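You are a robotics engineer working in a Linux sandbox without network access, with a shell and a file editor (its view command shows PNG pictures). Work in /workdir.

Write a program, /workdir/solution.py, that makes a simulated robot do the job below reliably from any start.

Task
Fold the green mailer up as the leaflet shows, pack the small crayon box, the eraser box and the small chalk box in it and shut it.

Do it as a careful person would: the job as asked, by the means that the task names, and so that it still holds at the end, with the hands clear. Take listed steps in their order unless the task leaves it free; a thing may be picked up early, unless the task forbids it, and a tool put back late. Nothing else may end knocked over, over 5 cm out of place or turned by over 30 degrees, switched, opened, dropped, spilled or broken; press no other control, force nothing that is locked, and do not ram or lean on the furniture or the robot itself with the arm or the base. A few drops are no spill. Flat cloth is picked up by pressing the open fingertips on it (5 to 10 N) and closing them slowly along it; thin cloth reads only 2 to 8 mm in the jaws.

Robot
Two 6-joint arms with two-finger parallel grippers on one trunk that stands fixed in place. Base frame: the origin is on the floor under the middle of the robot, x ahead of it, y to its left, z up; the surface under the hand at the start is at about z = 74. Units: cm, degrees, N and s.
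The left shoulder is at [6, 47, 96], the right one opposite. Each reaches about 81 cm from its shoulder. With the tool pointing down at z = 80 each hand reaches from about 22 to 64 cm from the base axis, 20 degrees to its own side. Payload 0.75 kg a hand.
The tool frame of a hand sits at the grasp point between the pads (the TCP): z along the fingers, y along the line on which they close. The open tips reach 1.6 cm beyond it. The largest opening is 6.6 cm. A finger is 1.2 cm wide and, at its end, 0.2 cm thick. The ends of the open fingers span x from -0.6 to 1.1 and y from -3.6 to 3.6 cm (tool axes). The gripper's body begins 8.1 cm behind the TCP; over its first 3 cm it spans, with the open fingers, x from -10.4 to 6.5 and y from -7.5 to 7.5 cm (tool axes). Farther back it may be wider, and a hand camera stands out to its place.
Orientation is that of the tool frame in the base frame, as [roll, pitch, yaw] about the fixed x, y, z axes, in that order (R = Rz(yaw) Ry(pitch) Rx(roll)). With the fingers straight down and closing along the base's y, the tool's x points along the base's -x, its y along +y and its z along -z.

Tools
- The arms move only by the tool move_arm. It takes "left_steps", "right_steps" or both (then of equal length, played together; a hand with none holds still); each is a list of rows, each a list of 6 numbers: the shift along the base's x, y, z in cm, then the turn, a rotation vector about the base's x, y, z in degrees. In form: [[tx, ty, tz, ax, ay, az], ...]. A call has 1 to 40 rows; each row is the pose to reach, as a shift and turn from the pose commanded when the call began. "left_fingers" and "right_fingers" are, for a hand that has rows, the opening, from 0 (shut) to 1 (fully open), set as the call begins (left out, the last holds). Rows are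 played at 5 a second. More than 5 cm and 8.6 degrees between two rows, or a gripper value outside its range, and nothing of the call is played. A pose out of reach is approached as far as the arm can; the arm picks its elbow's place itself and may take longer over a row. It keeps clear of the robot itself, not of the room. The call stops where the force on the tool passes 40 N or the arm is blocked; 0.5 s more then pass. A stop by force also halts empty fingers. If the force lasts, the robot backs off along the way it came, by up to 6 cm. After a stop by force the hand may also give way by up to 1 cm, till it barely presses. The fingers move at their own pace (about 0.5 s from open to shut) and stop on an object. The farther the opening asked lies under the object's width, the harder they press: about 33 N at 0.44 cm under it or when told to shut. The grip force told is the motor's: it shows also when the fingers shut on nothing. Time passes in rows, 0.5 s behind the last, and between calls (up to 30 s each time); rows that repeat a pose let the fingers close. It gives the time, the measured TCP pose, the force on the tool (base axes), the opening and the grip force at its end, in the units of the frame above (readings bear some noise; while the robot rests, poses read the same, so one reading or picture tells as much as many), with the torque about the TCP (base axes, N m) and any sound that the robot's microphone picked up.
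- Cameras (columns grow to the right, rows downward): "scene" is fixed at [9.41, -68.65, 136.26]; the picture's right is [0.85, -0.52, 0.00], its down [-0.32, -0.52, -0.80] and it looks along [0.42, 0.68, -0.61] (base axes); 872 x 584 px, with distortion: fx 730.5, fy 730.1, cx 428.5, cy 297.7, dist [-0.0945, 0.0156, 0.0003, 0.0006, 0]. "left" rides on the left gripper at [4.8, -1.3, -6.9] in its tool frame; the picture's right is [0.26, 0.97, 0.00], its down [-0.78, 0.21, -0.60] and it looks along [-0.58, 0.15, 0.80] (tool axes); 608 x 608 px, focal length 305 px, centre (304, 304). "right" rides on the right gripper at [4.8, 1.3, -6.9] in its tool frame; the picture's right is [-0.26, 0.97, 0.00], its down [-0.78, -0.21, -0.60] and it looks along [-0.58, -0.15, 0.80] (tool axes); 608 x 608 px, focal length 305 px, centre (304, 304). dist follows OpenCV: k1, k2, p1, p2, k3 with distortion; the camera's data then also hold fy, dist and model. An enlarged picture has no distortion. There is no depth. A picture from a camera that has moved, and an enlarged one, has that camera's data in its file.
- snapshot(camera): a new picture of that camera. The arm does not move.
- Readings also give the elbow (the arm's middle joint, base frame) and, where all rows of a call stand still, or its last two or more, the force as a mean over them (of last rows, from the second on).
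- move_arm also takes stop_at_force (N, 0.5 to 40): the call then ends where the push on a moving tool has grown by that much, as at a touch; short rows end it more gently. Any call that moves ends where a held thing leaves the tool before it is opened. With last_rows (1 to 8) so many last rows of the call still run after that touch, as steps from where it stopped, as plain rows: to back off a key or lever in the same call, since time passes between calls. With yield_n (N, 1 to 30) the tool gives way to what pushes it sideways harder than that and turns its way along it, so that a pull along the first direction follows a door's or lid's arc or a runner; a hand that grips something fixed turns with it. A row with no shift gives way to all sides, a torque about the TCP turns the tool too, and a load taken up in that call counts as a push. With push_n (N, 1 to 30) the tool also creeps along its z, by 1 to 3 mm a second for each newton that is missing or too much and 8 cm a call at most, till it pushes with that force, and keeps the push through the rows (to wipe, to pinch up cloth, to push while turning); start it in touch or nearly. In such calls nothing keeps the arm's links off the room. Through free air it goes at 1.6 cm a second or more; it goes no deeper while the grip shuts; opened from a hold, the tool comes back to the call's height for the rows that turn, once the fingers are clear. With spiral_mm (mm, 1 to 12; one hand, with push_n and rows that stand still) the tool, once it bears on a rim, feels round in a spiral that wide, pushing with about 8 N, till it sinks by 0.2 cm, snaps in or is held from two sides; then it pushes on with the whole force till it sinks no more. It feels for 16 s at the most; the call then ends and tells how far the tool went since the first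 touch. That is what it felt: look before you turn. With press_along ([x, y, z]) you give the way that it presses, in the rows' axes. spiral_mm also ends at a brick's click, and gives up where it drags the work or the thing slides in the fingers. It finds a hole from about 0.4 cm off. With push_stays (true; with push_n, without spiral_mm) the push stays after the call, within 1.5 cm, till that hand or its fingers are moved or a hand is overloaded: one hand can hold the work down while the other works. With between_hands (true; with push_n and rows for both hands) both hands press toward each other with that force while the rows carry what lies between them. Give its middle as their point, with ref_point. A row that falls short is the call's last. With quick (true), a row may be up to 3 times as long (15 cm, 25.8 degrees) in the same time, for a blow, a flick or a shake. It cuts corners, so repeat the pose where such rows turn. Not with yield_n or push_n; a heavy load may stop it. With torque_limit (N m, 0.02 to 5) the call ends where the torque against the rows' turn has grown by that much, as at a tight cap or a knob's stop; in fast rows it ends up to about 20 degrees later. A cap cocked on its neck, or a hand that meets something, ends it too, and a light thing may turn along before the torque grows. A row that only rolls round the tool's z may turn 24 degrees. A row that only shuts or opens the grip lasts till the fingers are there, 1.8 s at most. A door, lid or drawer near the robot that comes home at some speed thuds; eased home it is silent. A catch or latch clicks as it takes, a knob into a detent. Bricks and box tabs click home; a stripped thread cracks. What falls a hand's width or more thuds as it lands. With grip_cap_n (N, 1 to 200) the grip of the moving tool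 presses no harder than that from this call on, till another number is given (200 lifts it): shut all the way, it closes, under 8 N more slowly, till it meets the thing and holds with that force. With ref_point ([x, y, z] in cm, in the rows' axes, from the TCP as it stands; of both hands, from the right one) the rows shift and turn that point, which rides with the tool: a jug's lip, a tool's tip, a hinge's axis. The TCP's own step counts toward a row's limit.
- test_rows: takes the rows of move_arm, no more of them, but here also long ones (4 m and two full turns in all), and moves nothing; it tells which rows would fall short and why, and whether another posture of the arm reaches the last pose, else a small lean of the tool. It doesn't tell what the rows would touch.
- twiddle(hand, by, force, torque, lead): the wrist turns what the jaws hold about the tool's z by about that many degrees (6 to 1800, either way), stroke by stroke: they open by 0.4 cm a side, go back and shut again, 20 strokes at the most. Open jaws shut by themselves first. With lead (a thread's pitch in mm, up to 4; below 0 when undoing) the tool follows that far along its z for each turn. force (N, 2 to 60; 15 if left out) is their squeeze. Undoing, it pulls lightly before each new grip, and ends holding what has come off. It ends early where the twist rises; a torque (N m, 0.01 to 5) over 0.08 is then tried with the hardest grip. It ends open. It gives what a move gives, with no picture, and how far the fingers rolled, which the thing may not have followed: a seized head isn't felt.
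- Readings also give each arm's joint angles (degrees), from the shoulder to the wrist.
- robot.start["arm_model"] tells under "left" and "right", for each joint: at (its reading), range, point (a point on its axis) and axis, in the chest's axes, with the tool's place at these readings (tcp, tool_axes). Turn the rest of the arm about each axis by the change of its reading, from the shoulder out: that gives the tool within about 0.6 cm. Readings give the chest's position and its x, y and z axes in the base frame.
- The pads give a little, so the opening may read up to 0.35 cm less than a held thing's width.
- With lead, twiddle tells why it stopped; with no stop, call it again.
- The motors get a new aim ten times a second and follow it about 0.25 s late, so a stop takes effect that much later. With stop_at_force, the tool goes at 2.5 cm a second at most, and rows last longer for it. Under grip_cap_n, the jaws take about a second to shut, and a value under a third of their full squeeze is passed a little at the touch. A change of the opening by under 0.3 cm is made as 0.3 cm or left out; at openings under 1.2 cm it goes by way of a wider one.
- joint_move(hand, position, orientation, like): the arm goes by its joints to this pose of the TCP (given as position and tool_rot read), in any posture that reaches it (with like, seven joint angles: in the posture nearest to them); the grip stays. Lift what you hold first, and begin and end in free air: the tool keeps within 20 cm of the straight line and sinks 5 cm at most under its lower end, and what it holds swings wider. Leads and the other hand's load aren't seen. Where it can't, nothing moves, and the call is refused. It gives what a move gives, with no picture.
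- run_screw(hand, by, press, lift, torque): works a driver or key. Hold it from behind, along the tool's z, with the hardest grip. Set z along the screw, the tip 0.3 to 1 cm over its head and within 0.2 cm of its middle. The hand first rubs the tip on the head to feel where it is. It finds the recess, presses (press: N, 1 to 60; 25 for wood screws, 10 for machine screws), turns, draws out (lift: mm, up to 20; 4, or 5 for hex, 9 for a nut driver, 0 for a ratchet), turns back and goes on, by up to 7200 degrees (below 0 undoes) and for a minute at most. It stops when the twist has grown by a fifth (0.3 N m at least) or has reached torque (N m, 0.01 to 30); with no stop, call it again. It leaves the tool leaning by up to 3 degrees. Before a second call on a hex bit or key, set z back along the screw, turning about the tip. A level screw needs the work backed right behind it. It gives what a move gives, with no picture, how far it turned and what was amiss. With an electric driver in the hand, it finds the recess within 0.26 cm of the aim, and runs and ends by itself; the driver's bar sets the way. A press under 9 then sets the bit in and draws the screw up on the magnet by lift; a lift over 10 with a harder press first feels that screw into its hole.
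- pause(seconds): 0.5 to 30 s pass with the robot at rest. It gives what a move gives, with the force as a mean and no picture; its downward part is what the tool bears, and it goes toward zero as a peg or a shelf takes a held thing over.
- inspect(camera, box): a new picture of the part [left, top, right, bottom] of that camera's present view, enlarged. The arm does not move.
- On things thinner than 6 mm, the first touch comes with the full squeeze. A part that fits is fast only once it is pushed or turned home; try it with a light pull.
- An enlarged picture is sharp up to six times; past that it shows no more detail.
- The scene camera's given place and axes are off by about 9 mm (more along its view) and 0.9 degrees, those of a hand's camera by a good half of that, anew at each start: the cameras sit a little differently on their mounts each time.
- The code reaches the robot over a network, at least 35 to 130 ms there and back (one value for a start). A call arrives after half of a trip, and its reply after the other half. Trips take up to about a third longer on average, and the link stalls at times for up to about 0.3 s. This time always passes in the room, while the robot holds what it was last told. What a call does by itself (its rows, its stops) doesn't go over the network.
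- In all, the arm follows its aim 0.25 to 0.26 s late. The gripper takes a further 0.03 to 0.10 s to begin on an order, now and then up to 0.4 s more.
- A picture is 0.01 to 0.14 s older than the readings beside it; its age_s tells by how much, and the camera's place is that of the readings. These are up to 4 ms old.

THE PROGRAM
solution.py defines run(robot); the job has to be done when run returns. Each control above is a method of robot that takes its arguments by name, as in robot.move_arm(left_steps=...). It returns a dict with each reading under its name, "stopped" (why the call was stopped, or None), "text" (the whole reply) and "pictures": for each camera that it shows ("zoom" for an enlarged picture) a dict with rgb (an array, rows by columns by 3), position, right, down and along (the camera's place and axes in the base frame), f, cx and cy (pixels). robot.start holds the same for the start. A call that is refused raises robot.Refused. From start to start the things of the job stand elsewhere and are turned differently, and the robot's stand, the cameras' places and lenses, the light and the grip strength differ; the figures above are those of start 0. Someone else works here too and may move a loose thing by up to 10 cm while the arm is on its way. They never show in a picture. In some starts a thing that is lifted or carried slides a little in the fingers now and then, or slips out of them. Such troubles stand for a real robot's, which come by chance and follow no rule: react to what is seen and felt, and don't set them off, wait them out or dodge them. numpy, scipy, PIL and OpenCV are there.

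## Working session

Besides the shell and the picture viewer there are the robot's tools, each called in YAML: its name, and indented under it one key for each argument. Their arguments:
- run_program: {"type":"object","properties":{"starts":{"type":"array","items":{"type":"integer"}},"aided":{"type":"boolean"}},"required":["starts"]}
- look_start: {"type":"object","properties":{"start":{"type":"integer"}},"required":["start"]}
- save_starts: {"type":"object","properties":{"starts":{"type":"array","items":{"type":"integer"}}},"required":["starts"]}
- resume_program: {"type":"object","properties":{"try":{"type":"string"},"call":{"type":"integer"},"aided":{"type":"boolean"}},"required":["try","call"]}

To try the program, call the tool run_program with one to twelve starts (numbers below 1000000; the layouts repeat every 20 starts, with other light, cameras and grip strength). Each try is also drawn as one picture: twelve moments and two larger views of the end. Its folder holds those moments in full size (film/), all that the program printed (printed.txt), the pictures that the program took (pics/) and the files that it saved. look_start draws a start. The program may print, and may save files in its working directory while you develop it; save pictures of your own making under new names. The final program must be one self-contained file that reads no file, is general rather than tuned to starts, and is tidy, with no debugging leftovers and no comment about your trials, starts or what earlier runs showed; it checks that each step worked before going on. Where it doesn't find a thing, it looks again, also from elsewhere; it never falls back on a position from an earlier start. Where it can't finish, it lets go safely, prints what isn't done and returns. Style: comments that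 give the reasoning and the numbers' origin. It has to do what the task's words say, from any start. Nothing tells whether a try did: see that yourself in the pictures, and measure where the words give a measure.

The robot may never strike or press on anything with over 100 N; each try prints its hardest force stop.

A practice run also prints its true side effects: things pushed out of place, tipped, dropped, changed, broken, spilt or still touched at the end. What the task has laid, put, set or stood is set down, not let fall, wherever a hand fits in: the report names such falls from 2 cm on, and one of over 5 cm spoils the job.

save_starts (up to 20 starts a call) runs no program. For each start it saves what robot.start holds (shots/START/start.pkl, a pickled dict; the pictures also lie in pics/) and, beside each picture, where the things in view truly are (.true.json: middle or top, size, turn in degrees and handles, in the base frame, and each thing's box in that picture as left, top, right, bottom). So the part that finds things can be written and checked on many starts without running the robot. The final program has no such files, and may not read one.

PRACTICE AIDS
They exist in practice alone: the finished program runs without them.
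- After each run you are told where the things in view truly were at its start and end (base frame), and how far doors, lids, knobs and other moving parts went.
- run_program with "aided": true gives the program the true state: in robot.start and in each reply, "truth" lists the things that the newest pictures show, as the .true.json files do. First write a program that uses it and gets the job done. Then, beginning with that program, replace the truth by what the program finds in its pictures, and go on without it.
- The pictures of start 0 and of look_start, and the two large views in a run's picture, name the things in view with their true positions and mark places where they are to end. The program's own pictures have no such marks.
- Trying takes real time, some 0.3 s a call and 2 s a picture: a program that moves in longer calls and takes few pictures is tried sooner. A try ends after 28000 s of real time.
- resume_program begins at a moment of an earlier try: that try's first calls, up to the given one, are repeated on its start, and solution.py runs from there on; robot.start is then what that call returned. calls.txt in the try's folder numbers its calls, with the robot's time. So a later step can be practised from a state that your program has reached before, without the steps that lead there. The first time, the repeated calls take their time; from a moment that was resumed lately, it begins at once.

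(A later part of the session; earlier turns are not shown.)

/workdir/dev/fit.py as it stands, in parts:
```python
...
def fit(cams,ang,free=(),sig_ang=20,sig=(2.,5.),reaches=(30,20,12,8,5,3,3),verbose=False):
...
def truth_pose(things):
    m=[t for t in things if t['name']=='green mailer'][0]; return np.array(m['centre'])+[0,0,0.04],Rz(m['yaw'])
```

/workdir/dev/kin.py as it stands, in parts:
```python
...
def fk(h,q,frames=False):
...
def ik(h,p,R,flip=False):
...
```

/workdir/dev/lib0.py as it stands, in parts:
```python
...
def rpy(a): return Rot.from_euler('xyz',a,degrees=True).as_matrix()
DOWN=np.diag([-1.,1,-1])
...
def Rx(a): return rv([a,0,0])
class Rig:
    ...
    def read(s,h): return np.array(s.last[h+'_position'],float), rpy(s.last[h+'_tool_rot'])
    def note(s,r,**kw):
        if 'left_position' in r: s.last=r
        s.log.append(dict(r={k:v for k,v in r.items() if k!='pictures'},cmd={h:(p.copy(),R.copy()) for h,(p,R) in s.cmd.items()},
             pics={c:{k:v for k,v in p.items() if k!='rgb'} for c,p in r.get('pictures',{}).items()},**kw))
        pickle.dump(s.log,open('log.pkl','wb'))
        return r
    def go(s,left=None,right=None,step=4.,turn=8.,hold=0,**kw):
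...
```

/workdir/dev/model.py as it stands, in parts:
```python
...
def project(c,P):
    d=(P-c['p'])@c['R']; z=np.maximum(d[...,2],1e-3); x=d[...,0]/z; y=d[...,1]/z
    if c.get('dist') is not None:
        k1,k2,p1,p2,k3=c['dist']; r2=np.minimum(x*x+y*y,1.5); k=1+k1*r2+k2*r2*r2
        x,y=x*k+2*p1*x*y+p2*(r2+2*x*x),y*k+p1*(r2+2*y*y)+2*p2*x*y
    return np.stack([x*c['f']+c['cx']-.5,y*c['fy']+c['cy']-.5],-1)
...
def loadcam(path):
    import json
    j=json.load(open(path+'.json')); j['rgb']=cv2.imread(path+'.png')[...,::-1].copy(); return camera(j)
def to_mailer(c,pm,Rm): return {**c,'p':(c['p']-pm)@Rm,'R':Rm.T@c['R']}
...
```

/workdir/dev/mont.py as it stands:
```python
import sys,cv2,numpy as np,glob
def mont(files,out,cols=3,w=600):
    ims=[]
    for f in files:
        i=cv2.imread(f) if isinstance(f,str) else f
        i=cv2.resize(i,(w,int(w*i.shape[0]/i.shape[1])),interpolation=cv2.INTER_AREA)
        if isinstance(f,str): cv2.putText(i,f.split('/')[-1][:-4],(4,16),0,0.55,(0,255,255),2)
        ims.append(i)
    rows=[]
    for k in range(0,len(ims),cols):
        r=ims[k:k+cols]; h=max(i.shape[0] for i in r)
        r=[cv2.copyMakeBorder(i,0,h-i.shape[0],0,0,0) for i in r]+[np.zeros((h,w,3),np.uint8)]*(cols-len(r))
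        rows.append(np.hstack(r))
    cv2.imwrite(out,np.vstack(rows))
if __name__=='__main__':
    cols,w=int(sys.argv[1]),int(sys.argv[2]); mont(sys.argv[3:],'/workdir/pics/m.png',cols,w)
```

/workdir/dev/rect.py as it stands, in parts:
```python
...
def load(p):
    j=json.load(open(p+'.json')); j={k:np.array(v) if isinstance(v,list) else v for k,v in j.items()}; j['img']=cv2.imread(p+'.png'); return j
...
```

View /workdir/pics/m.png

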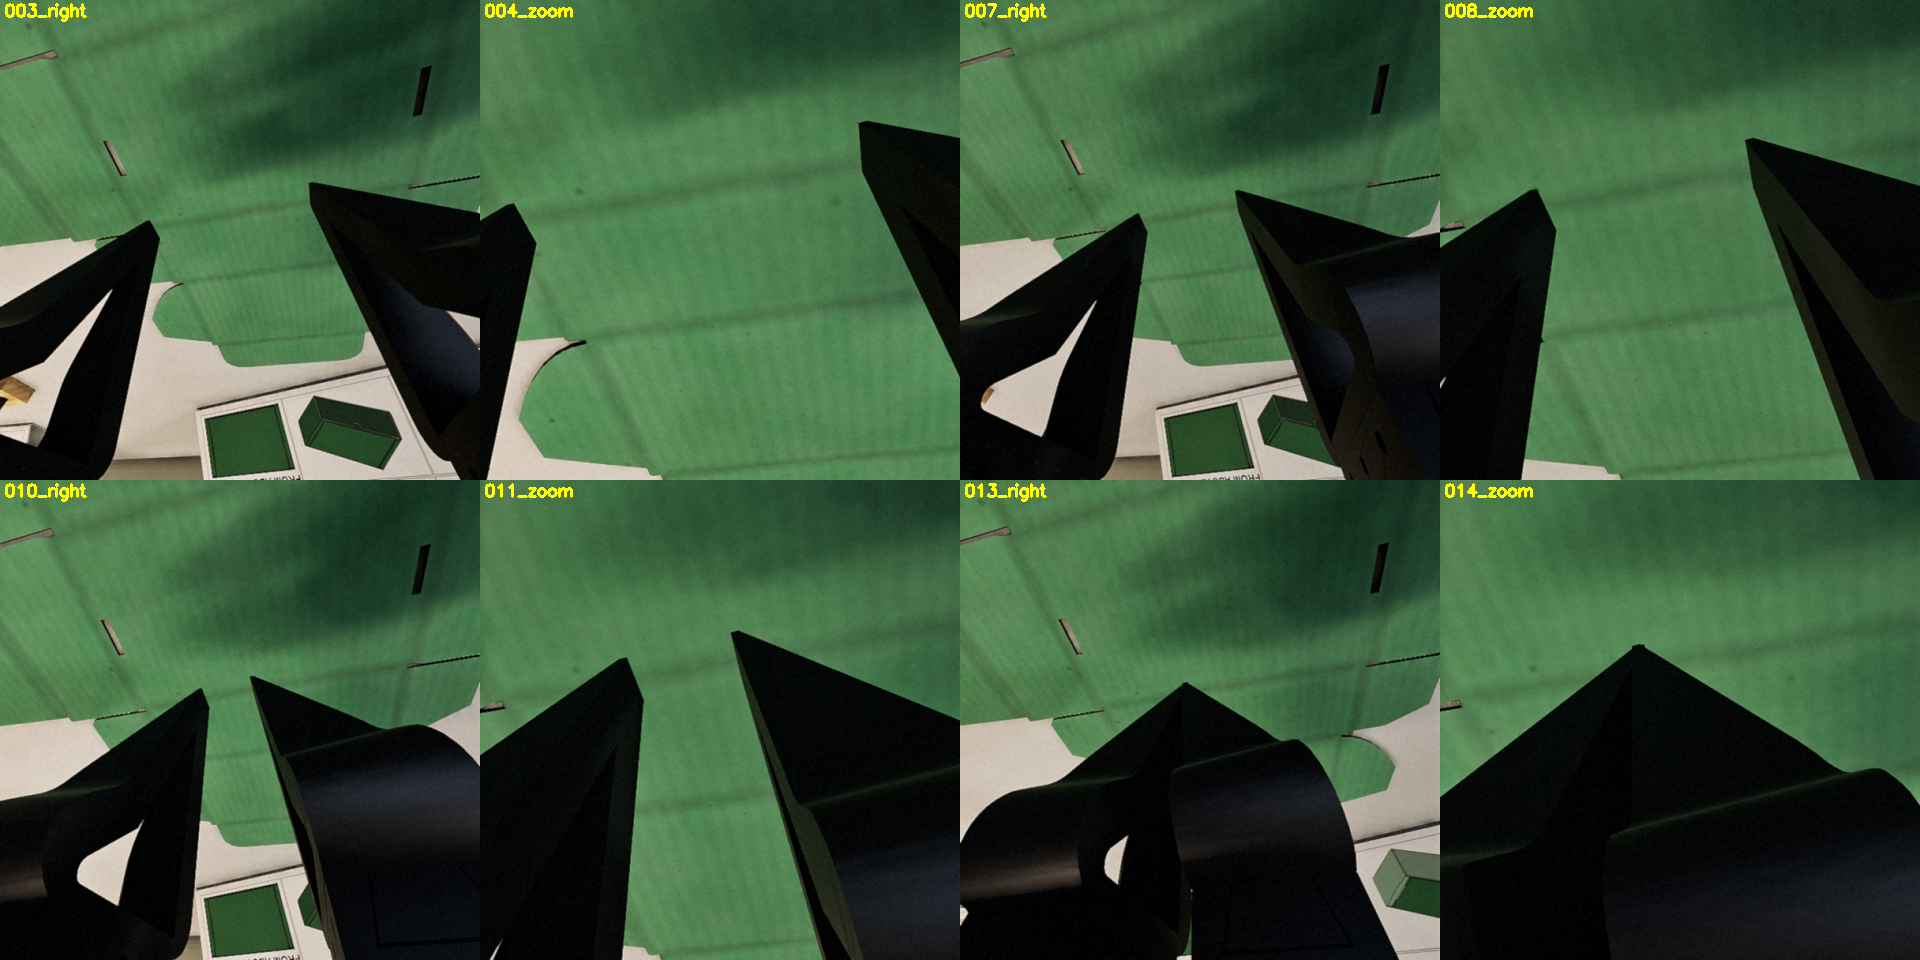

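```bash
cd /workdir/dev; cat > fing.py <<'E'
from fit import *
from kin import *
from mont import mont
run='/workdir/runs/006_start17/'; L=pickle.load(open(run+'log.pkl','rb'))
import glob
files=sorted(f[:-4] for f in glob.glob(run+'pics/*.png') if '/000_' not in f); k=0; V=[]
for e in L:
    if 'left_position' in e['r']: last=e['r']
    if 'cam' in e: V.append((files[k],last)); k+=1
def tool(c,last): return to_mailer(c,np.array(last['right_position']),rpy(last['right_tool_rot']))
def ray(c,u,v): return c['R']@[(u+.5-c['cx'])/c['f'],(v+.5-c['cy'])/c['f'],1]
for f,last in V[:8]:
    c=tool(loadcam(f),last); m=(cv2.GaussianBlur(c['rgb'][...,1].astype(np.float32),(0,0),0.8)<45).astype(np.uint8); m[:150]=0
    print(f[-9:],last['right_grip_width'],c['p'])
    if 'zoom' in f:
        for cc in cv2.findContours(m,cv2.RETR_EXTERNAL,cv2.CHAIN_APPROX_NONE)[0]:
            if len(cc)>400:
                p=cv2.approxPolyDP(cc,1.5,True)[:,0]; print(p.tolist())
                for u,v in p:
                    if 2<u<605 and v<500: d=ray(c,u,v); print('    at z=1.6',c['p']+d*(1.6-c['p'][2])/d[2])
pm,Rm=truth_pose(L[0]['r']['truth'])
(sc,),_,q=fit([to_mailer(loadcam(V[-1][0]),pm,Rm)],{}); print(q['n'],q['tot'])
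sp,sR=Rm@sc['p']+pm,Rm@sc['R']
ims=[]
for f,last in V[8:]:
    if 'zoom' in f:
        c=loadcam(f); c['p'],c['R']=sp,sR
        q=np.array(last['right_joint angles'])+np.r_[-0.14,0.36,0,-0.9,-0.15,2.54,1.69]; p,R=fk('right',q); p=p+[0.76,-0.07,-0.09]
        c=to_mailer(c,p,R); im=cv2.convertScaleAbs(c['rgb'][...,::-1].copy(),alpha=1.8,beta=10); w=last['right_grip_width']/2
        for s in (1,-1):
            A=np.array([[0.6,0,1.6],[-0.6,0,1.6],[-0.6,0.15,1.6],[0.6,0.15,1.6]]); B=np.array([[3.4,0.5,-5.5],[-1.6,0.5,-5.5],[-1.6,2.2,-5.5],[3.4,2.2,-5.5]])
            A=(A+[0,w,0])*[1,s,1]; B=(B+[0,w,0])*[1,s,1]; a=project(c,A).round().astype(int); b=project(c,B).round().astype(int)
            for i in range(4):
                for x,y in ((a[i],b[i]),(a[i],a[i-1]),(b[i],b[i-1])): cv2.line(im,tuple(x),tuple(y),(0,0,255),1)
        ims.append(im[:,100:800])
mont(ims,'/workdir/pics/m.png',3,640)
E
python3 fing.py
```

```text
003_right 6.61 [ 4.77  1.29 -6.95]
/004_zoom 6.61 [ 4.77  1.29 -6.95]
[[42, 259], [34, 260], [0, 280], [0, 607], [7, 607], [70, 310]]
    at z=1.6 [ 0.56 -3.69  1.6 ]
    at z=1.6 [ 0.58 -3.81  1.6 ]
    at z=1.6 [-0.43 -3.71  1.6 ]
[[480, 156], [485, 218], [607, 473], [607, 175], [494, 154]]
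    at z=1.6 [0.53 2.88 1.6 ]
    at z=1.6 [-0.45  2.86  1.6 ]
    at z=1.6 [0.51 3.07 1.6 ]
007_right 4.0 [ 4.8   1.34 -6.9 ]
/008_zoom 4.0 [ 4.8   1.34 -6.9 ]
[[122, 240], [112, 242], [0, 314], [0, 482], [6, 476], [8, 478], [0, 492], [0, 607], [101, 607], [124, 443], [125, 437], [129, 432], [127, 422], [146, 293]]
    at z=1.6 [ 0.61 -2.32  1.6 ]
    at z=1.6 [ 0.61 -2.48  1.6 ]
    at z=1.6 [-3.75 -6.65  1.6 ]
    at z=1.6 [-3.81 -6.64  1.6 ]
    at z=1.6 [-3.47 -4.05  1.6 ]
    at z=1.6 [-3.32 -3.96  1.6 ]
    at z=1.6 [-3.21 -3.84  1.6 ]
    at z=1.6 [-2.96 -3.77  1.6 ]
    at z=1.6 [-0.38 -2.35  1.6 ]
[[388, 177], [397, 237], [533, 607], [607, 607], [607, 235], [397, 175]]
    at z=1.6 [0.6  1.65 1.6 ]
    at z=1.6 [-0.38  1.61  1.6 ]
    at z=1.6 [0.59 1.77 1.6 ]
010_right 1.99 [ 4.8   1.33 -6.9 ]
/011_zoom 1.99 [ 4.8   1.33 -6.9 ]
[[185, 226], [175, 228], [0, 349], [0, 607], [11, 607], [20, 590], [26, 584], [26, 589], [18, 607], [178, 607], [206, 282], [205, 275]]
    at z=1.6 [ 0.59 -1.36  1.6 ]
    at z=1.6 [ 0.6  -1.51  1.6 ]
    at z=1.6 [-0.42 -1.38  1.6 ]
    at z=1.6 [-0.29 -1.36  1.6 ]
[[319, 193], [334, 257], [437, 606], [470, 607], [472, 603], [476, 607], [477, 602], [482, 604], [483, 607], [607, 607], [607, 305], [326, 191]]
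    at z=1.6 [0.6  0.65 1.6 ]
    at z=1.6 [-0.49  0.63  1.6 ]
    at z=1.6 [0.61 0.76 1.6 ]
013_right 0.0 [ 4.82  1.31 -6.89]
/014_zoom 0.0 [ 4.82  1.31 -6.89]
[[0, 402], [0, 607], [607, 607], [607, 412], [589, 389], [577, 378], [558, 366], [543, 366], [525, 371], [515, 371], [499, 364], [454, 331], [262, 215], [257, 209], [244, 211], [238, 219]]
    at z=1.6 [-4.28  4.33  1.6 ]
    at z=1.6 [-3.95  4.13  1.6 ]
    at z=1.6 [-3.59  3.82  1.6 ]
    at z=1.6 [-3.52  3.57  1.6 ]
    at z=1.6 [-3.56  3.27  1.6 ]
    at z=1.6 [-3.51  3.1   1.6 ]
    at z=1.6 [-3.28  2.85  1.6 ]
    at z=1.6 [-2.37  2.19  1.6 ]
    at z=1.6 [ 0.48 -0.24  1.6 ]
    at z=1.6 [ 0.59 -0.29  1.6 ]
    at z=1.6 [ 0.61 -0.48  1.6 ]
    at z=1.6 [ 0.51 -0.6   1.6 ]
285 358
```

View /workdir/pics/m.png

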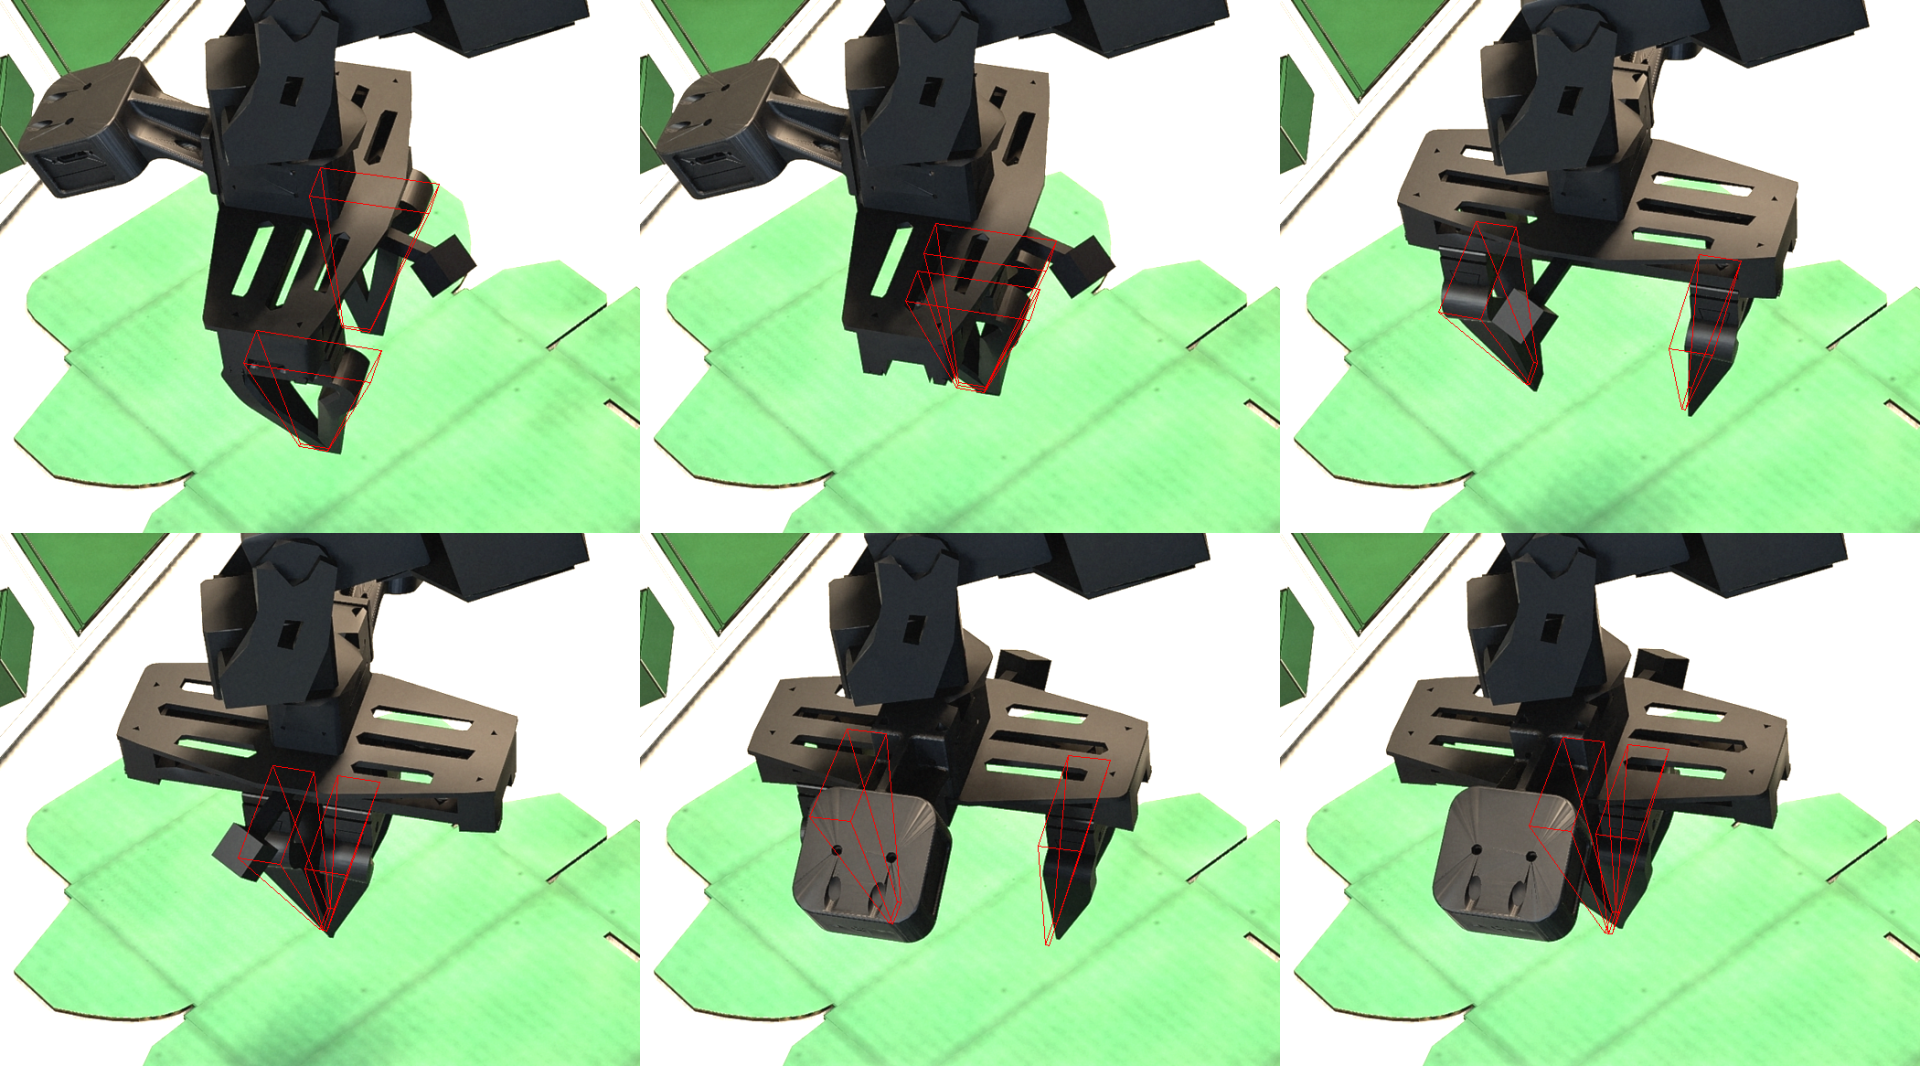

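```bash
cd /workdir/dev; cat > lag.py <<'E'
from kin import *
def jac(h,q):
    p,R,F=fk(h,q,True); return np.array([np.r_[np.cross(a,p-o)/100,a] for o,a in F]).T
rows=[]
for run,hs in (('005_start17',{'right':9,'left':9}),('005_start2',{'right':9,'left':9}),('006_start17',{'right':99})):
    L=pickle.load(open(f'/workdir/runs/{run}/log.pkl','rb'))
    for h,n in hs.items():
        k=0; prev=None
        for e in L:
            r=e['r']
            if 'left_position' not in r: continue
            qc=ik(h,*e['cmd'][h])[0]
            if prev is not None and np.abs(qc-prev).max()<1e-6: continue
            q=np.array(r[h+'_joint angles']); k+=1
            if k>n: break
            d=np.delete(qc-q,2); t=jac(h,q).T@np.r_[r[h+'_force'],r[h+'_wrist_torque']]
            if prev is not None:
                rows.append(np.r_[d,t])
                if run!='005_start2': print(h[0],'lag',d,'tau',t,'dir',np.delete(qc-prev,2).round())
            prev=qc
rows=np.array(rows)
for j in range(6):
    A=np.c_[rows[:,6+j],np.ones(len(rows))]; c=np.linalg.lstsq(A,rows[:,j],rcond=None)[0]; print(j,c,np.std(A@c-rows[:,j]))
E
python3 lag.py
```

```text
r lag [-0.11 -0.7   0.66 -0.1  -0.46 -0.21] tau [ 0.16  0.15 -1.05  0.12 -0.78  0.06] dir [ -4.  -3.  17.  -0. -15.  -4.]
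r lag [-0.1   0.74 -0.19 -0.1   0.15 -0.1 ] tau [-0.04 -0.61 -0.39  0.03  0.08  0.04] dir [ -3.   7.   6.   0. -13.  -3.]
r lag [ 0.09  0.98 -0.77 -0.1   0.49  0.19] tau [-0.01 -0.7  -0.68  0.   -0.12  0.01] dir [-2.  7.  1. -0. -9. -2.]
r lag [ 0.22 -0.66  0.34 -1.1  -0.68  0.52] tau [ 0.31 -0.01 -1.29  0.21 -0.91  0.05] dir [ -4.  -9.   5.   0.   4. -49.]
r lag [ 0.28 -0.21  0.46 -1.1  -2.05  0.48] tau [0.3  0.18 1.13 0.17 0.71 0.04] dir [ -6.   3.  -5.   0.   2. -51.]
r lag [ 0.5  -0.81  1.03  0.43 -2.36 -0.21] tau [-0.26  0.15 -0.87  0.12 -0.67  0.03] dir [-34. -13.  24.  37.  -9. -56.]
r lag [ 0.73  0.02 -0.04 -0.38 -1.54  0.22] tau [ 0.29 -0.13  1.21 -0.32  0.84 -0.05] dir [  5.  16. -21.  -5.  22.  54.]
r lag [ 0.43 -0.59 -0.16 -0.44 -0.27  0.01] tau [-0.78  0.23 -1.09 -0.1  -0.8  -0.1 ] dir [10. -1.  1.  3. -5. 52.]
l lag [ 0.06 -0.52  0.4   0.56 -0.61  0.1 ] tau [-0.61  1.13  2.06 -0.32  1.55 -0.03] dir [ 40.  55. -64.   6.  -5.  40.]
l lag [-0.37 -0.06 -0.79  0.7  -0.01 -0.67] tau [0.3  0.58 1.74 0.02 1.58 0.03] dir [-2. 10. -2.  1. -7. -3.]
l lag [-0.53  0.1  -1.08  0.68  0.15 -1.  ] tau [0.32 0.63 1.87 0.   1.69 0.03] dir [-2.  7. -1.  1. -5. -2.]
l lag [-0.06 -1.48 -0.62 -0.42  0.62  0.01] tau [ 0.09 -0.26 -1.88  0.13 -1.62  0.03] dir [ -2. -11.  14.   1.  -2. -48.]
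l lag [ 0.27 -0.53  0.05 -1.06 -1.02  0.52] tau [0.58 0.36 1.74 0.08 1.5  0.06] dir [ -5.   2.  -3.   1.   2. -50.]
l lag [ 0.25 -0.77  0.67  0.9  -1.4  -1.22] tau [-0.2   0.8  -0.71  0.15 -0.74  0.01] dir [-34. -33.  68.  52. -22. -75.]
l lag [ 0.7   0.07 -1.13 -0.82 -0.27  0.95] tau [ 0.39 -0.19  1.09 -0.41  0.85 -0.08] dir [  6.  20. -31.  -9.  22.  62.]
l lag [ 0.09  0.59 -1.43 -0.15  0.55  0.06] tau [ 1.    0.52  1.65 -0.41  1.04 -0.02] dir [ 13.   6. -12.   1.  -6.  57.]
r lag [ 0.49  0.64 -1.67 -0.7   0.32  0.19] tau [0.02 0.78 1.88 0.1  1.23 0.1 ] dir [  4.   9. -24.  -0.  16. -26.]
r lag [-0.11  0.34 -0.97  0.8   0.22 -0.31] tau [ 0.25 -0.24  0.09  0.11  0.21 -0.05] dir [ 0.  0.  0.  0.  0. 90.]
r lag [ 0.29 -0.96  1.23 -0.7  -2.48  0.19] tau [-0.22 -0.03  0.71  0.02  0.65  0.06] dir [   0.    0.    0.   -0.    0. -180.]
0 [-0.03  0.1 ] 0.35081699368130204
1 [-0.36 -0.1 ] 0.6346210634077828
2 [-0.28 -0.13] 0.8419451568483762
3 [ 0.97 -0.14] 0.710185563744638
4 [ 0.06 -0.51] 1.0572277703736108
5 [-1.18 -0.02] 0.5819681647187285
```

```bash
cd /workdir; cat > solution.py <<'E'
import sys; sys.path.insert(0,'/workdir/dev')
from lib0 import *
from kin import *
def run(robot):
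    g=Rig(robot); out=open('o.txt','w')
    P={'right':(np.array([36,-18,80.]),Rx(20)@DOWN),'left':(np.array([36,2,80.]),Rx(-25)@DOWN)}
    def rep(t):
        s=t.ljust(16)
        for h in ('right','left'):
            p,R=g.read(h); q=np.array(g.last[h+'_joint angles'])
            s+=f"| {p-g.cmd[h][0]} {np.delete(q-ik(h,*g.cmd[h])[0],2).round(1)} F{np.array(g.last[h+'_force']).round(0)}"
        print(s,file=out,flush=True)
    def to(d,t,**kw):
        g.go(**{h:(P[h][0]+d,P[h][1]) for h in P},**kw); rep(t)
    to([0,0,0],'in',left_fingers=0,right_fingers=0)
    g.note(robot.pause(seconds=2)); rep('pause')
    for a in range(3):
        e=np.eye(3)[a]
        for k in (2,0,-2,0,0.2,0.4,0.2,0,-0.2,-0.4,-0.8): to(e*k,f'{"xyz"[a]} {k}',step=1)
    to([0,0,-3],'down',step=1)
    for z in (-4,-4.5,-5,-5.5,-6,-6.5,-5,-4): to([0,0,z],f'press {z}',step=0.5)
    to([0,0,0],'up'); to([0,0,-8],'stop8',step=0.5,stop_at_force=8); print(g.last['text'],file=out)
    g.cmd={h:g.read(h) for h in P}
    to([0,0,0],'up'); to([0,0,-2],'dn')
E
```

```text
(no output)
```

run_program:
  starts: [2]

```text
start 2: the program ran to its end; ended at 51 s after 48 calls; force stops 1, the hardest at 45 N; side effects: none; picture: runs/007_start2/film.png
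truly, at the start (base frame, cm): green mailer middle [34.3, -12.4, 74.1], turned -92.0 degrees; small crayon box middle [48.3, 23.2, 75.2], turned -99.0 degrees; green mailer inside top [34.7, -12.4, 74.3], turned -92.0 degrees; eraser box middle [39.9, 25.0, 75.2], turned -99.0 degrees; small chalk box middle [32.1, 26.8, 75.2], turned -99.0 degrees; green mailer left front ear middle [26.8, -0.9, 74.1], turned to -0.0 degrees (shut 90.0, open 0.0); green mailer front wall middle [26.3, -12.2, 74.1], turned to 0.0 degrees (shut 90.0, open 0.0); green mailer left outer wall middle [34.7, -0.1, 74.1], turned to -0.0 degrees (shut 90.0, open 0.0); green mailer left wall top middle [34.8, 3.1, 74.1], turned to -0.0 degrees (shut 90.0, open 0.0); green mailer left inner wall middle [34.9, 6.2, 74.1], turned to -0.0 degrees (shut 90.0, open 0.0); green mailer left back ear middle [42.6, -1.4, 74.1], turned to 0.0 degrees (shut 90.0, open 0.0); green mailer back wall middle [42.4, -12.6, 74.1], turned to -0.0 degrees (shut 90.0, open 0.0); green mailer right front ear middle [26.1, -23.4, 74.1], turned to -0.0 degrees (shut 90.0, open 0.0); green mailer right outer wall middle [34.0, -24.6, 74.1], turned to -0.0 degrees (shut 90.0, open 0.0); supply tray middle [39.9, 25.0, 74.5], turned -102.0 degrees; green mailer right wall top middle [33.9, -27.9, 74.1], turned to -0.0 degrees (shut 90.0, open 0.0)
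truly, at the end (base frame, cm): green mailer middle [34.3, -12.2, 74.2], turned -91.0 degrees; small crayon box middle [48.3, 23.2, 75.2], turned -99.0 degrees; green mailer inside top [34.7, -12.2, 74.3], turned -91.0 degrees; eraser box middle [39.9, 25.0, 75.2], turned -99.0 degrees; small chalk box middle [32.1, 26.8, 75.2], turned -99.0 degrees; green mailer left wall top middle [34.7, 3.2, 74.2], turned to 0.9 degrees (shut 90.0, open 0.0); green mailer left outer wall middle [34.6, 0.0, 74.2], turned to -0.0 degrees (shut 90.0, open 0.0); green mailer left inner wall middle [34.8, 6.4, 74.2], turned to -0.0 degrees (shut 90.0, open 0.0); green mailer right outer wall middle [34.0, -24.5, 74.2], turned to 0.2 degrees (shut 90.0, open 0.0); green mailer left back ear middle [42.5, -1.2, 74.2], turned to 0.0 degrees (shut 90.0, open 0.0); green mailer right back ear middle [41.9, -23.7, 74.2], turned to 0.1 degrees (shut 90.0, open 0.0); green mailer back wall middle [42.4, -12.4, 74.2], turned to -0.0 degrees (shut 90.0, open 0.0); green mailer left front ear middle [26.7, -0.8, 74.2], turned to 0.0 degrees (shut 90.0, open 0.0); green mailer right wall top middle [33.9, -27.7, 74.2], turned to -0.0 degrees (shut 90.0, open 0.0); green mailer right front ear middle [26.1, -23.3, 74.2], turned to 0.0 degrees (shut 90.0, open 0.0); green mailer front wall middle [26.3, -12.0, 74.2], turned to 0.2 degrees (shut 90.0, open 0.0)
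truly, parts that move: green mailer left front ear turns from 90 (shut) to 0 (open) degrees: -0 at the start, -0 to -0 on the way, 0 at the end; green mailer front wall turns from 90 (shut) to 0 (open) degrees: 0 at the start, 0 to 0.2 on the way, 0.2 at the end; green mailer left outer wall turns from 90 (shut) to 0 (open) degrees: -0 at the start, -0.1 to -0 on the way, -0 at the end; green mailer left wall top turns from 90 (shut) to 0 (open) degrees: -0 at the start, -0 to 0.9 on the way, 0.9 at the end; green mailer left inner wall turns from 90 (shut) to 0 (open) degrees: -0 at the start, -0 to -0 on the way, -0 at the end; green mailer left back ear turns from 90 (shut) to 0 (open) degrees: 0 at the start, 0 to 0 on the way, 0 at the end; green mailer back wall turns from 90 (shut) to 0 (open) degrees: -0 at the start, -0 to -0 on the way, -0 at the end; green mailer right front ear turns from 90 (shut) to 0 (open) degrees: -0 at the start, -0 to -0 on the way, 0 at the end
STOP stopped in row 1 (right hand): the force on the tool passed its limit at 45 N (the readings are from after the stop); the commanded pose is now the measured one
STOP stopped in row 16 (right hand): the force on the tool changed by as much as was asked; the commanded pose now lies on the row's line, as far along as the tool got
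```

```bash
cd /workdir; sed 's/  */ /g' runs/007*/o.txt
```

```text
in | [-0.23 0.34 0.71] [ 0.4 -1. 0.3 0.7 0. -0.1] F[1. 1. 2.]| [-0.52 0.75 -0.07] [ 0.3 -1.1 2.2 -0.9 -0.9 1.2] F[-3. 4. 1.]
pause | [-0.25 0.3 0.59] [ 0.4 -0.9 0.4 0.8 -0.1 -0.3] F[-0. -0. 2.]| [-0.46 0.63 -0.08] [ 0.3 -0.9 2. -0.8 -0.9 1.2] F[-2. 3. 0.]
x 2 | [-0.72 -0.03 0.27] [ 0.3 -1. 1.4 1.1 -0.4 -0.5] F[-4. -2. 1.]| [-0.74 0.41 -0.21] [ 0.5 -0.9 2. -0.4 -1.1 1. ] F[-3. 3. 1.]
x 0 | [-0.09 -0.29 -0.17] [-0.5 0.2 0.3 0.8 0.1 -0.8] F[ 4. 2. -2.]| [-0.24 0.6 -1.15] [ 0.1 0.9 0.7 -0.9 -0.6 0.6] F[ 3. -4. -3.]
x -2 | [ 0.04 -0.21 -0.07] [-0.5 0.2 0.1 0.8 0.3 -1. ] F[ 4. 3. -2.]| [-0.07 0.66 -1.12] [-0.1 0.9 0.6 -0.9 -0.6 0.4] F[ 3. -4. -1.]
x 0 | [-0.54 -0.1 0.29] [ 0.1 -0.9 1.1 1.1 -0.2 -0.6] F[-3. -2. 1.]| [-0.6 0.3 -0.14] [ 0.6 -0.5 1.4 -0.7 -0.8 1.3] F[-3. 4. 2.]
x 0.2 | [-0.56 0.01 0.27] [ 0.3 -0.8 1. 1. -0.2 -0.6] F[-4. -1. 1.]| [-0.78 0.26 -0.16] [ 0.8 -0.6 1.6 -0.6 -0.9 1.3] F[-2. 3. 1.]
x 0.4 | [-0.53 0.05 0.35] [ 0.3 -0.8 1. 0.9 -0.1 -0.6] F[-3. -2. 1.]| [-0.73 0.23 -0.12] [ 0.7 -0.6 1.5 -0.7 -0.8 1.2] F[-4. 3. 1.]
x 0.2 | [-0.3 0.05 0.36] [ 0.1 -0.6 0.6 0.8 0.1 -0.6] F[-0. -1. 1.]| [-0.48 0.27 -0.14] [ 0.5 -0.4 1.1 -0.7 -0.5 1.2] F[-1. 0. 2.]
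x 0 | [-0.05 0.07 0.36] [-0.1 -0.4 0.2 0.7 0.1 -0.6] F[1. 1. 1.]| [-0.23 0.22 -0.14] [ 0.3 -0.2 0.7 -0.8 -0.5 1.1] F[ 2. -2. 1.]
x -0.2 | [-0.02 -0.06 0.23] [-0.2 -0.2 0.1 0.8 0.1 -0.6] F[ 2. 2. -0.]| [-0.07 0.35 -0.3 ] [ 0.1 -0. 0.7 -0.8 -0.7 1. ] F[ 2. -2. 0.]
x -0.4 | [ 0.01 -0.2 0.08] [-0.4 -0.1 0.1 0.7 0.3 -0.7] F[ 2. 2. -1.]| [ 0.07 0.48 -0.44] [-0.1 0.2 0.7 -0.8 -0.6 0.9] F[ 2. -2. -0.]
x -0.8 | [-0.05 -0.23 -0.07] [-0.4 0.1 0.2 0.7 0.3 -0.7] F[ 4. 2. -1.]| [ 0.03 0.43 -0.67] [-0.1 0.5 0.4 -0.9 -0.5 0.7] F[ 2. -2. -1.]
y 2 | [-0.28 -0.45 0.32] [-0.4 -1. 1.3 1. -0.2 -1. ] F[-2. -3. 1.]| [-0.59 0.23 -0.99] [ 0.6 0.9 0.5 -0.9 -0.5 1.4] F[ 3. -4. -1.]
y 0 | [-0.35 0.12 -0.18] [ 0.2 0.3 0.1 0.7 0.1 -0.3] F[ 3. 4. -2.]| [-0.12 0.64 -0.02] [-0.1 -0.7 1.4 -0.7 -0.6 0.6] F[-2. 4. 1.]
y -2 | [-0.31 0.05 -0.1 ] [ 0.1 0.1 0.3 0.8 0.2 -0.6] F[ 3. 2. -2.]| [-0.09 0.64 -0.13] [-0.1 -0.6 1.5 -0.7 -0.7 0.6] F[-3. 3. 1.]
y 0 | [-0.41 -0.37 0.3 ] [-0.4 -1. 1.3 1.1 -0.1 -1. ] F[-4. -3. 1.]| [-0.47 0.15 -1.17] [ 0.6 1.3 0. -1.1 -0.3 1.5] F[ 3. -4. -2.]
y 0.2 | [-0.38 -0.43 0.26] [-0.4 -1. 1.4 1.2 -0.1 -1.1] F[-3. -2. 1.]| [-0.62 0.21 -1.15] [ 0.6 1. 0.4 -1. -0.4 1.3] F[ 3. -5. -2.]
y 0.4 | [-0.46 -0.34 0.26] [-0.2 -0.9 1.3 1.1 -0.1 -0.9] F[-3. -2. -0.]| [-0.67 0.22 -1.09] [ 0.7 0.8 0.6 -1. -0.5 1.4] F[ 3. -4. -3.]
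y 0.2 | [-0.45 -0.13 0.27] [ 0. -0.8 1. 1. -0.1 -0.5] F[-2. -2. 1.]| [-0.66 0.42 -1.08] [ 0.5 0.6 1. -0.8 -0.7 0.9] F[ 1. -1. -2.]
y 0 | [-0.45 0.08 0.27] [ 0.2 -0.6 0.7 0.8 -0.1 -0.4] F[0. 0. 0.]| [-0.64 0.63 -1.06] [ 0.4 0.4 1.5 -0.6 -0.8 0.6] F[ 0. 0. -2.]
y -0.2 | [-0.37 0.16 0.26] [ 0.3 -0.5 0.4 0.7 0.1 -0.1] F[2. 2. 0.]| [-0.54 0.72 -0.91] [ 0.2 0.1 1.6 -0.6 -0.8 0.5] F[-2. 2. -0.]
y -0.4 | [-0.27 0.25 0.28] [ 0.3 -0.3 0.1 0.7 0.1 -0.3] F[ 2. 2. -1.]| [-0.32 0.67 -0.61] [ 0.1 -0.1 1.5 -0.7 -0.8 0.7] F[-2. 2. -1.]
y -0.8 | [-0.24 0.17 0.09] [ 0.2 -0. 0.1 0.7 0.2 -0.2] F[ 3. 2. -1.]| [-0.15 0.73 -0.23] [-0.1 -0.6 1.6 -0.6 -0.8 0.5] F[-2. 4. 1.]
z 2 | [-0.51 -0.46 -0.46] [-0.3 0.3 1. 0.8 -0.1 -0.6] F[ 0. -0. -2.]| [-0.49 0.22 -1.06] [ 0.5 0.9 0.5 -0.8 -0.7 0.8] F[ 3. -4. -2.]
z 0 | [-0.05 -0.12 0.6 ] [-0.3 -1. 0.4 0.6 0.3 -0.4] F[-1. -0. 2.]| [-0.26 0. 0.35] [ 0.5 -0.6 0.5 -1. -0.5 1.4] F[ 1. -1. 2.]
z -2 | [0.06 0.02 0.75] [-0.3 -1.1 0.4 0.9 0.2 -0.7] F[-0. 1. 3.]| [-0.32 0.03 0.4 ] [ 0.5 -0.9 0.9 -0.9 -0.6 1.3] F[-0. -1. 2.]
z 0 | [-0.3 -0.27 -0.33] [-0.3 0.3 0.6 1.1 -0.2 -1. ] F[ 2. 2. -3.]| [-0.63 0.42 -1.29] [ 0.5 0.9 1. -0.6 -0.9 0.4] F[ 2. -4. -3.]
z 0.2 | [-0.34 -0.31 -0.36] [-0.3 0.3 0.7 1. -0.1 -0.8] F[ 1. -1. -3.]| [-0.65 0.45 -1.35] [ 0.5 0.9 1. -0.5 -0.9 0.4] F[ 2. -2. -4.]
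z 0.4 | [-0.32 -0.3 -0.34] [-0.3 0.2 0.7 1. -0.2 -1. ] F[ 4. 1. -3.]| [-0.7 0.51 -1.4 ] [ 0.5 0.9 1.1 -0.6 -0.9 0.5] F[ 1. -1. -3.]
z 0.2 | [-0.32 -0.29 -0.13] [-0.3 -0. 0.7 0.8 0. -0.6] F[ 0. 1. -2.]| [-0.67 0.5 -1.18] [ 0.5 0.7 1. -0.7 -0.6 0.7] F[ 3. -2. -2.]
z 0 | [-0.25 -0.24 0.1 ] [-0.3 -0.3 0.6 0.7 0.1 -0.4] F[ 0. 0. -1.]| [-0.59 0.44 -0.95] [ 0.5 0.5 1. -0.9 -0.6 0.9] F[ 1. -1. -1.]
z -0.2 | [-0.15 -0.17 0.31] [-0.3 -0.6 0.6 0.8 0.1 -0.4] F[ 1. -0. 0.]| [-0.56 0.41 -0.73] [ 0.5 0.2 1. -0.9 -0.5 1.1] F[ 1. 1. -0.]
z -0.4 | [-0.1 -0.09 0.53] [-0.3 -0.9 0.5 0.9 0.1 -0.6] F[0. 0. 2.]| [-0.49 0.36 -0.49] [ 0.5 0. 1. -1. -0.5 1.3] F[-0. -0. 0.]
z -0.8 | [-0.04 -0.05 0.57] [-0.3 -1. 0.5 0.9 0.1 -0.6] F[ 0. -1. 1.]| [-0.37 0.21 -0.03] [ 0.5 -0.5 0.9 -0.9 -0.6 1.3] F[-0. -0. 1.]
down | [0. 0. 0.71] [-0.3 -1.1 0.5 1. 0.1 -0.7] F[1. 0. 2.]| [-0.31 0.1 0.25] [ 0.5 -0.7 1. -0.7 -0.7 1.1] F[-1. -1. 2.]
press -4 | [0.02 0.01 0.75] [-0.2 -1.2 0.5 1. 0.2 -0.7] F[-0. 1. 1.]| [-0.31 0.15 0.25] [ 0.5 -0.8 1.1 -0.6 -0.8 0.9] F[-0. -1. 2.]
press -4.5 | [-0.03 -0.01 0.76] [-0.2 -1.3 0.7 1. 0.2 -0.7] F[-0. 0. 1.]| [-0.38 0.18 0.19] [ 0.4 -0.8 1.1 -0.7 -0.8 1. ] F[-0. 1. 2.]
press -5 | [-0.04 0.02 1.02] [-0.3 -1.7 0.7 1.1 0.5 -1.1] F[-2. -4. 12.]| [-0.35 0.15 0.64] [ 0.4 -1.3 1.2 -0.5 -0.4 1. ] F[-3. 6. 9.]
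press -5.5 | [-0.01 0.02 1.5 ] [-0.5 -2.4 0.8 0.9 1.1 -0.9] F[ -7. -10. 22.]| [-0.26 0.06 1.1 ] [ 0.3 -1.8 1.2 -0.4 -0.2 1. ] F[-6. 10. 17.]
press -6 | [0.04 0.01 2.02] [-0.7 -3.2 1. 0.9 1.7 -1. ] F[-11. -15. 32.]| [-0.23 0.05 1.58] [ 0.2 -2.4 1.3 -0.5 0.3 1. ] F[-9. 16. 24.]
press -6.5 | [0.14 0.22 2.68] [-0.5 -4.1 0.9 0.1 2. -0.1] F[0. 0. 0.]| [-0.16 -0.12 2.15] [ 0.3 -3. 1.3 -0.7 0.5 1.2] F[ 1. -1. 3.]
press -5 | [-0.08 0.03 2.02] [-0.5 -3.1 0.7 0. 2.1 -0.3] F[ 2. 2. -3.]| [-0.32 0.13 1.23] [ 0.3 -1.9 0.9 -0.9 0.8 1.3] F[ 3. -3. -3.]
press -4 | [-0.06 -0.02 1.95] [-0.5 -3. 0.6 0. 2.2 -0.2] F[ 2. 2. -3.]| [-0.33 0.1 1.33] [ 0.3 -2. 0.8 -0.9 0.9 1.3] F[ 3. -4. -2.]
up | [-0.36 -0.19 1.72] [-0.6 -2.7 0.7 0.6 2.2 -0.4] F[-0. -1. -2.]| [-0.48 0.25 1.05] [ 0.3 -1.7 0.8 -0.7 1. 0.9] F[ 0. -1. -2.]
stop8 | [0.23 0.29 4.09] [-0.5 -6.4 1.4 -1.9 3.1 2.3] F[-0. 1. 2.]| [-0.11 -0.15 3.67] [ 0.3 -5. 1.6 -2.4 1.9 3.2] F[-0. 0. 1.]
clock: 48.6
left_position: [35.89, 1.85, 75.67]
left_tool_rot: [-154.2, 0.5, -179.7]
left_force: [-0.1, 0.0, 1.2]
left_wrist_torque: [-0.05, -0.03, -0.01]
left_grip_width: 0.0
left_gripper_force: 22.5
left_joint angles: [50.9, 43.1, 0.0, 89.2, 31.5, 30.7, 26.1]
left_elbow: [21.7, 27.69, 113.8]
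right_position: [36.23, -17.71, 76.09]
right_tool_rot: [157.8, 0.9, -180.0]
right_force: [-0.2, 1.1, 2.0]
right_wrist_torque: [0.03, 0.02, 0.04]
right_grip_width: 0.0
right_gripper_force: 0.1
right_joint angles: [36.0, 29.4, 0.0, 115.9, 41.6, 26.7, -0.5]
right_elbow: [22.1, -35.31, 119.22]
left joints allow a turn about the tool's z of: [200.0, -150.0]
right joints allow a turn about the tool's z of: [170.0, -170.0]
chest position: [0.0, -0.01, 96.02]
chest axes: [[1.0, 0.0, 0.0001], [0.0, 1.0, 0.0], [-0.0001, 0.0, 1.0]]
stops so far: 1, the hardest at 45 N
stopped in row 16 (right hand): the force on the tool changed by as much as was asked; the commanded pose now lies on the row's line, as far along as the tool got
up | [-0.16 -0.44 -0.77] [-0.5 1.1 0.1 0.5 0. -1. ] F[-0. -1. -3.]| [-0.54 0.36 -1.14] [ 0.3 1.1 0.4 -0.1 0. -0.1] F[-1. 0. -2.]
dn | [ 0.21 -0.2 0.36] [-0.5 -0.4 -0.1 -0.1 0.4 -0.1] F[ 0. -1. 1.]| [-0.22 -0.07 0.62] [ 0.3 -0.8 0.3 -0.3 0.3 0.4] F[-2. 1. 1.]
```

```bash
cd /workdir/dev; cat > fing2.py <<'E'
exec(open('fing.py').read().split('for f,last in V[:8]')[0])
# sub-pixel silhouette lines, as planes through the camera, in the frame of each finger
def line(c,a,b):
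    a,b=np.array(a,float),np.array(b,float); t=(b-a)/np.linalg.norm(b-a); n=np.array([-t[1],t[0]]); P=[]
    for k in np.linspace(0.15,0.9,30):
        e=np.arange(-5,5.1,0.25); q=a+(b-a)*k+e[:,None]*n; g=map_coordinates(c['rgb'][...,1].astype(float),[q[:,1],q[:,0]],order=1)
        d=np.diff(g)**2; P.append(a+(b-a)*k+n*(d@((e[1:]+e[:-1])/2))/d.sum())
    R=np.array([ray(c,*p) for p in P]); return np.linalg.svd(R)[2][-1]
seg={1:{'m':[((34,260),(0,280)),((42,259),(70,310)),((70,310),(30,500))],'p':[((494,154),(600,174)),((480,156),(485,218)),((485,218),(580,417))]},
     3:{'m':[((112,242),(0,314)),((122,240),(146,293)),((146,293),(129,415))],'p':[((397,175),(600,233)),((388,177),(397,237)),((397,237),(480,463))]},
     5:{'m':[((175,228),(20,335)),((185,226),(206,282)),((206,282),(190,470))],'p':[((326,191),(520,270)),((319,193),(334,257)),((334,257),(400,480))]}}
for fi,s in (('m',-1),('p',1)):
  for j in range(3):
    A=[];b=[]
    for k in seg:
        f,last=V[k]; c=tool(loadcam(f),last); c['p']=np.array([4.8,1.32,-6.9]); n=line(c,*seg[k][fi][j]); w=last['right_grip_width']/2
        A.append(n); b.append(n@(c['p']-[0,s*w,0]))
    A=np.array(A);b=np.array(b)
    if j!=1: out=[np.r_[np.linalg.lstsq(A[:,:2],b-A[:,2]*z,rcond=None)[0],z] for z in (1.6,0,-2)]
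    else: out=[np.r_[x,np.linalg.lstsq(A[:,1:],b-A[:,0]*x,rcond=None)[0]] for x in (0.6,-0.4)]
    print(fi,j,*[o+[0,0.37,0] for o in out])
E
python3 fing2.py
```

```text
m 0 [ 0.65 -0.05  1.6 ] [ 0.98 -0.69  0.  ] [ 1.39 -1.5  -2.  ]
m 1 [ 0.6  -0.03  1.76] [-0.4  -0.04  1.77]
m 2 [-0.46 -0.03  1.6 ] [-1.07 -0.2   0.  ] [-1.83 -0.41 -2.  ]
p 0 [0.52 0.27 1.6 ] [0.8 1.  0. ] [ 1.16  1.92 -2.  ]
p 1 [ 0.6  -0.02  1.79] [-0.4  -0.04  1.8 ]
p 2 [-0.57 -0.02  1.6 ] [-1.19  0.15  0.  ] [-1.96  0.36 -2.  ]
```

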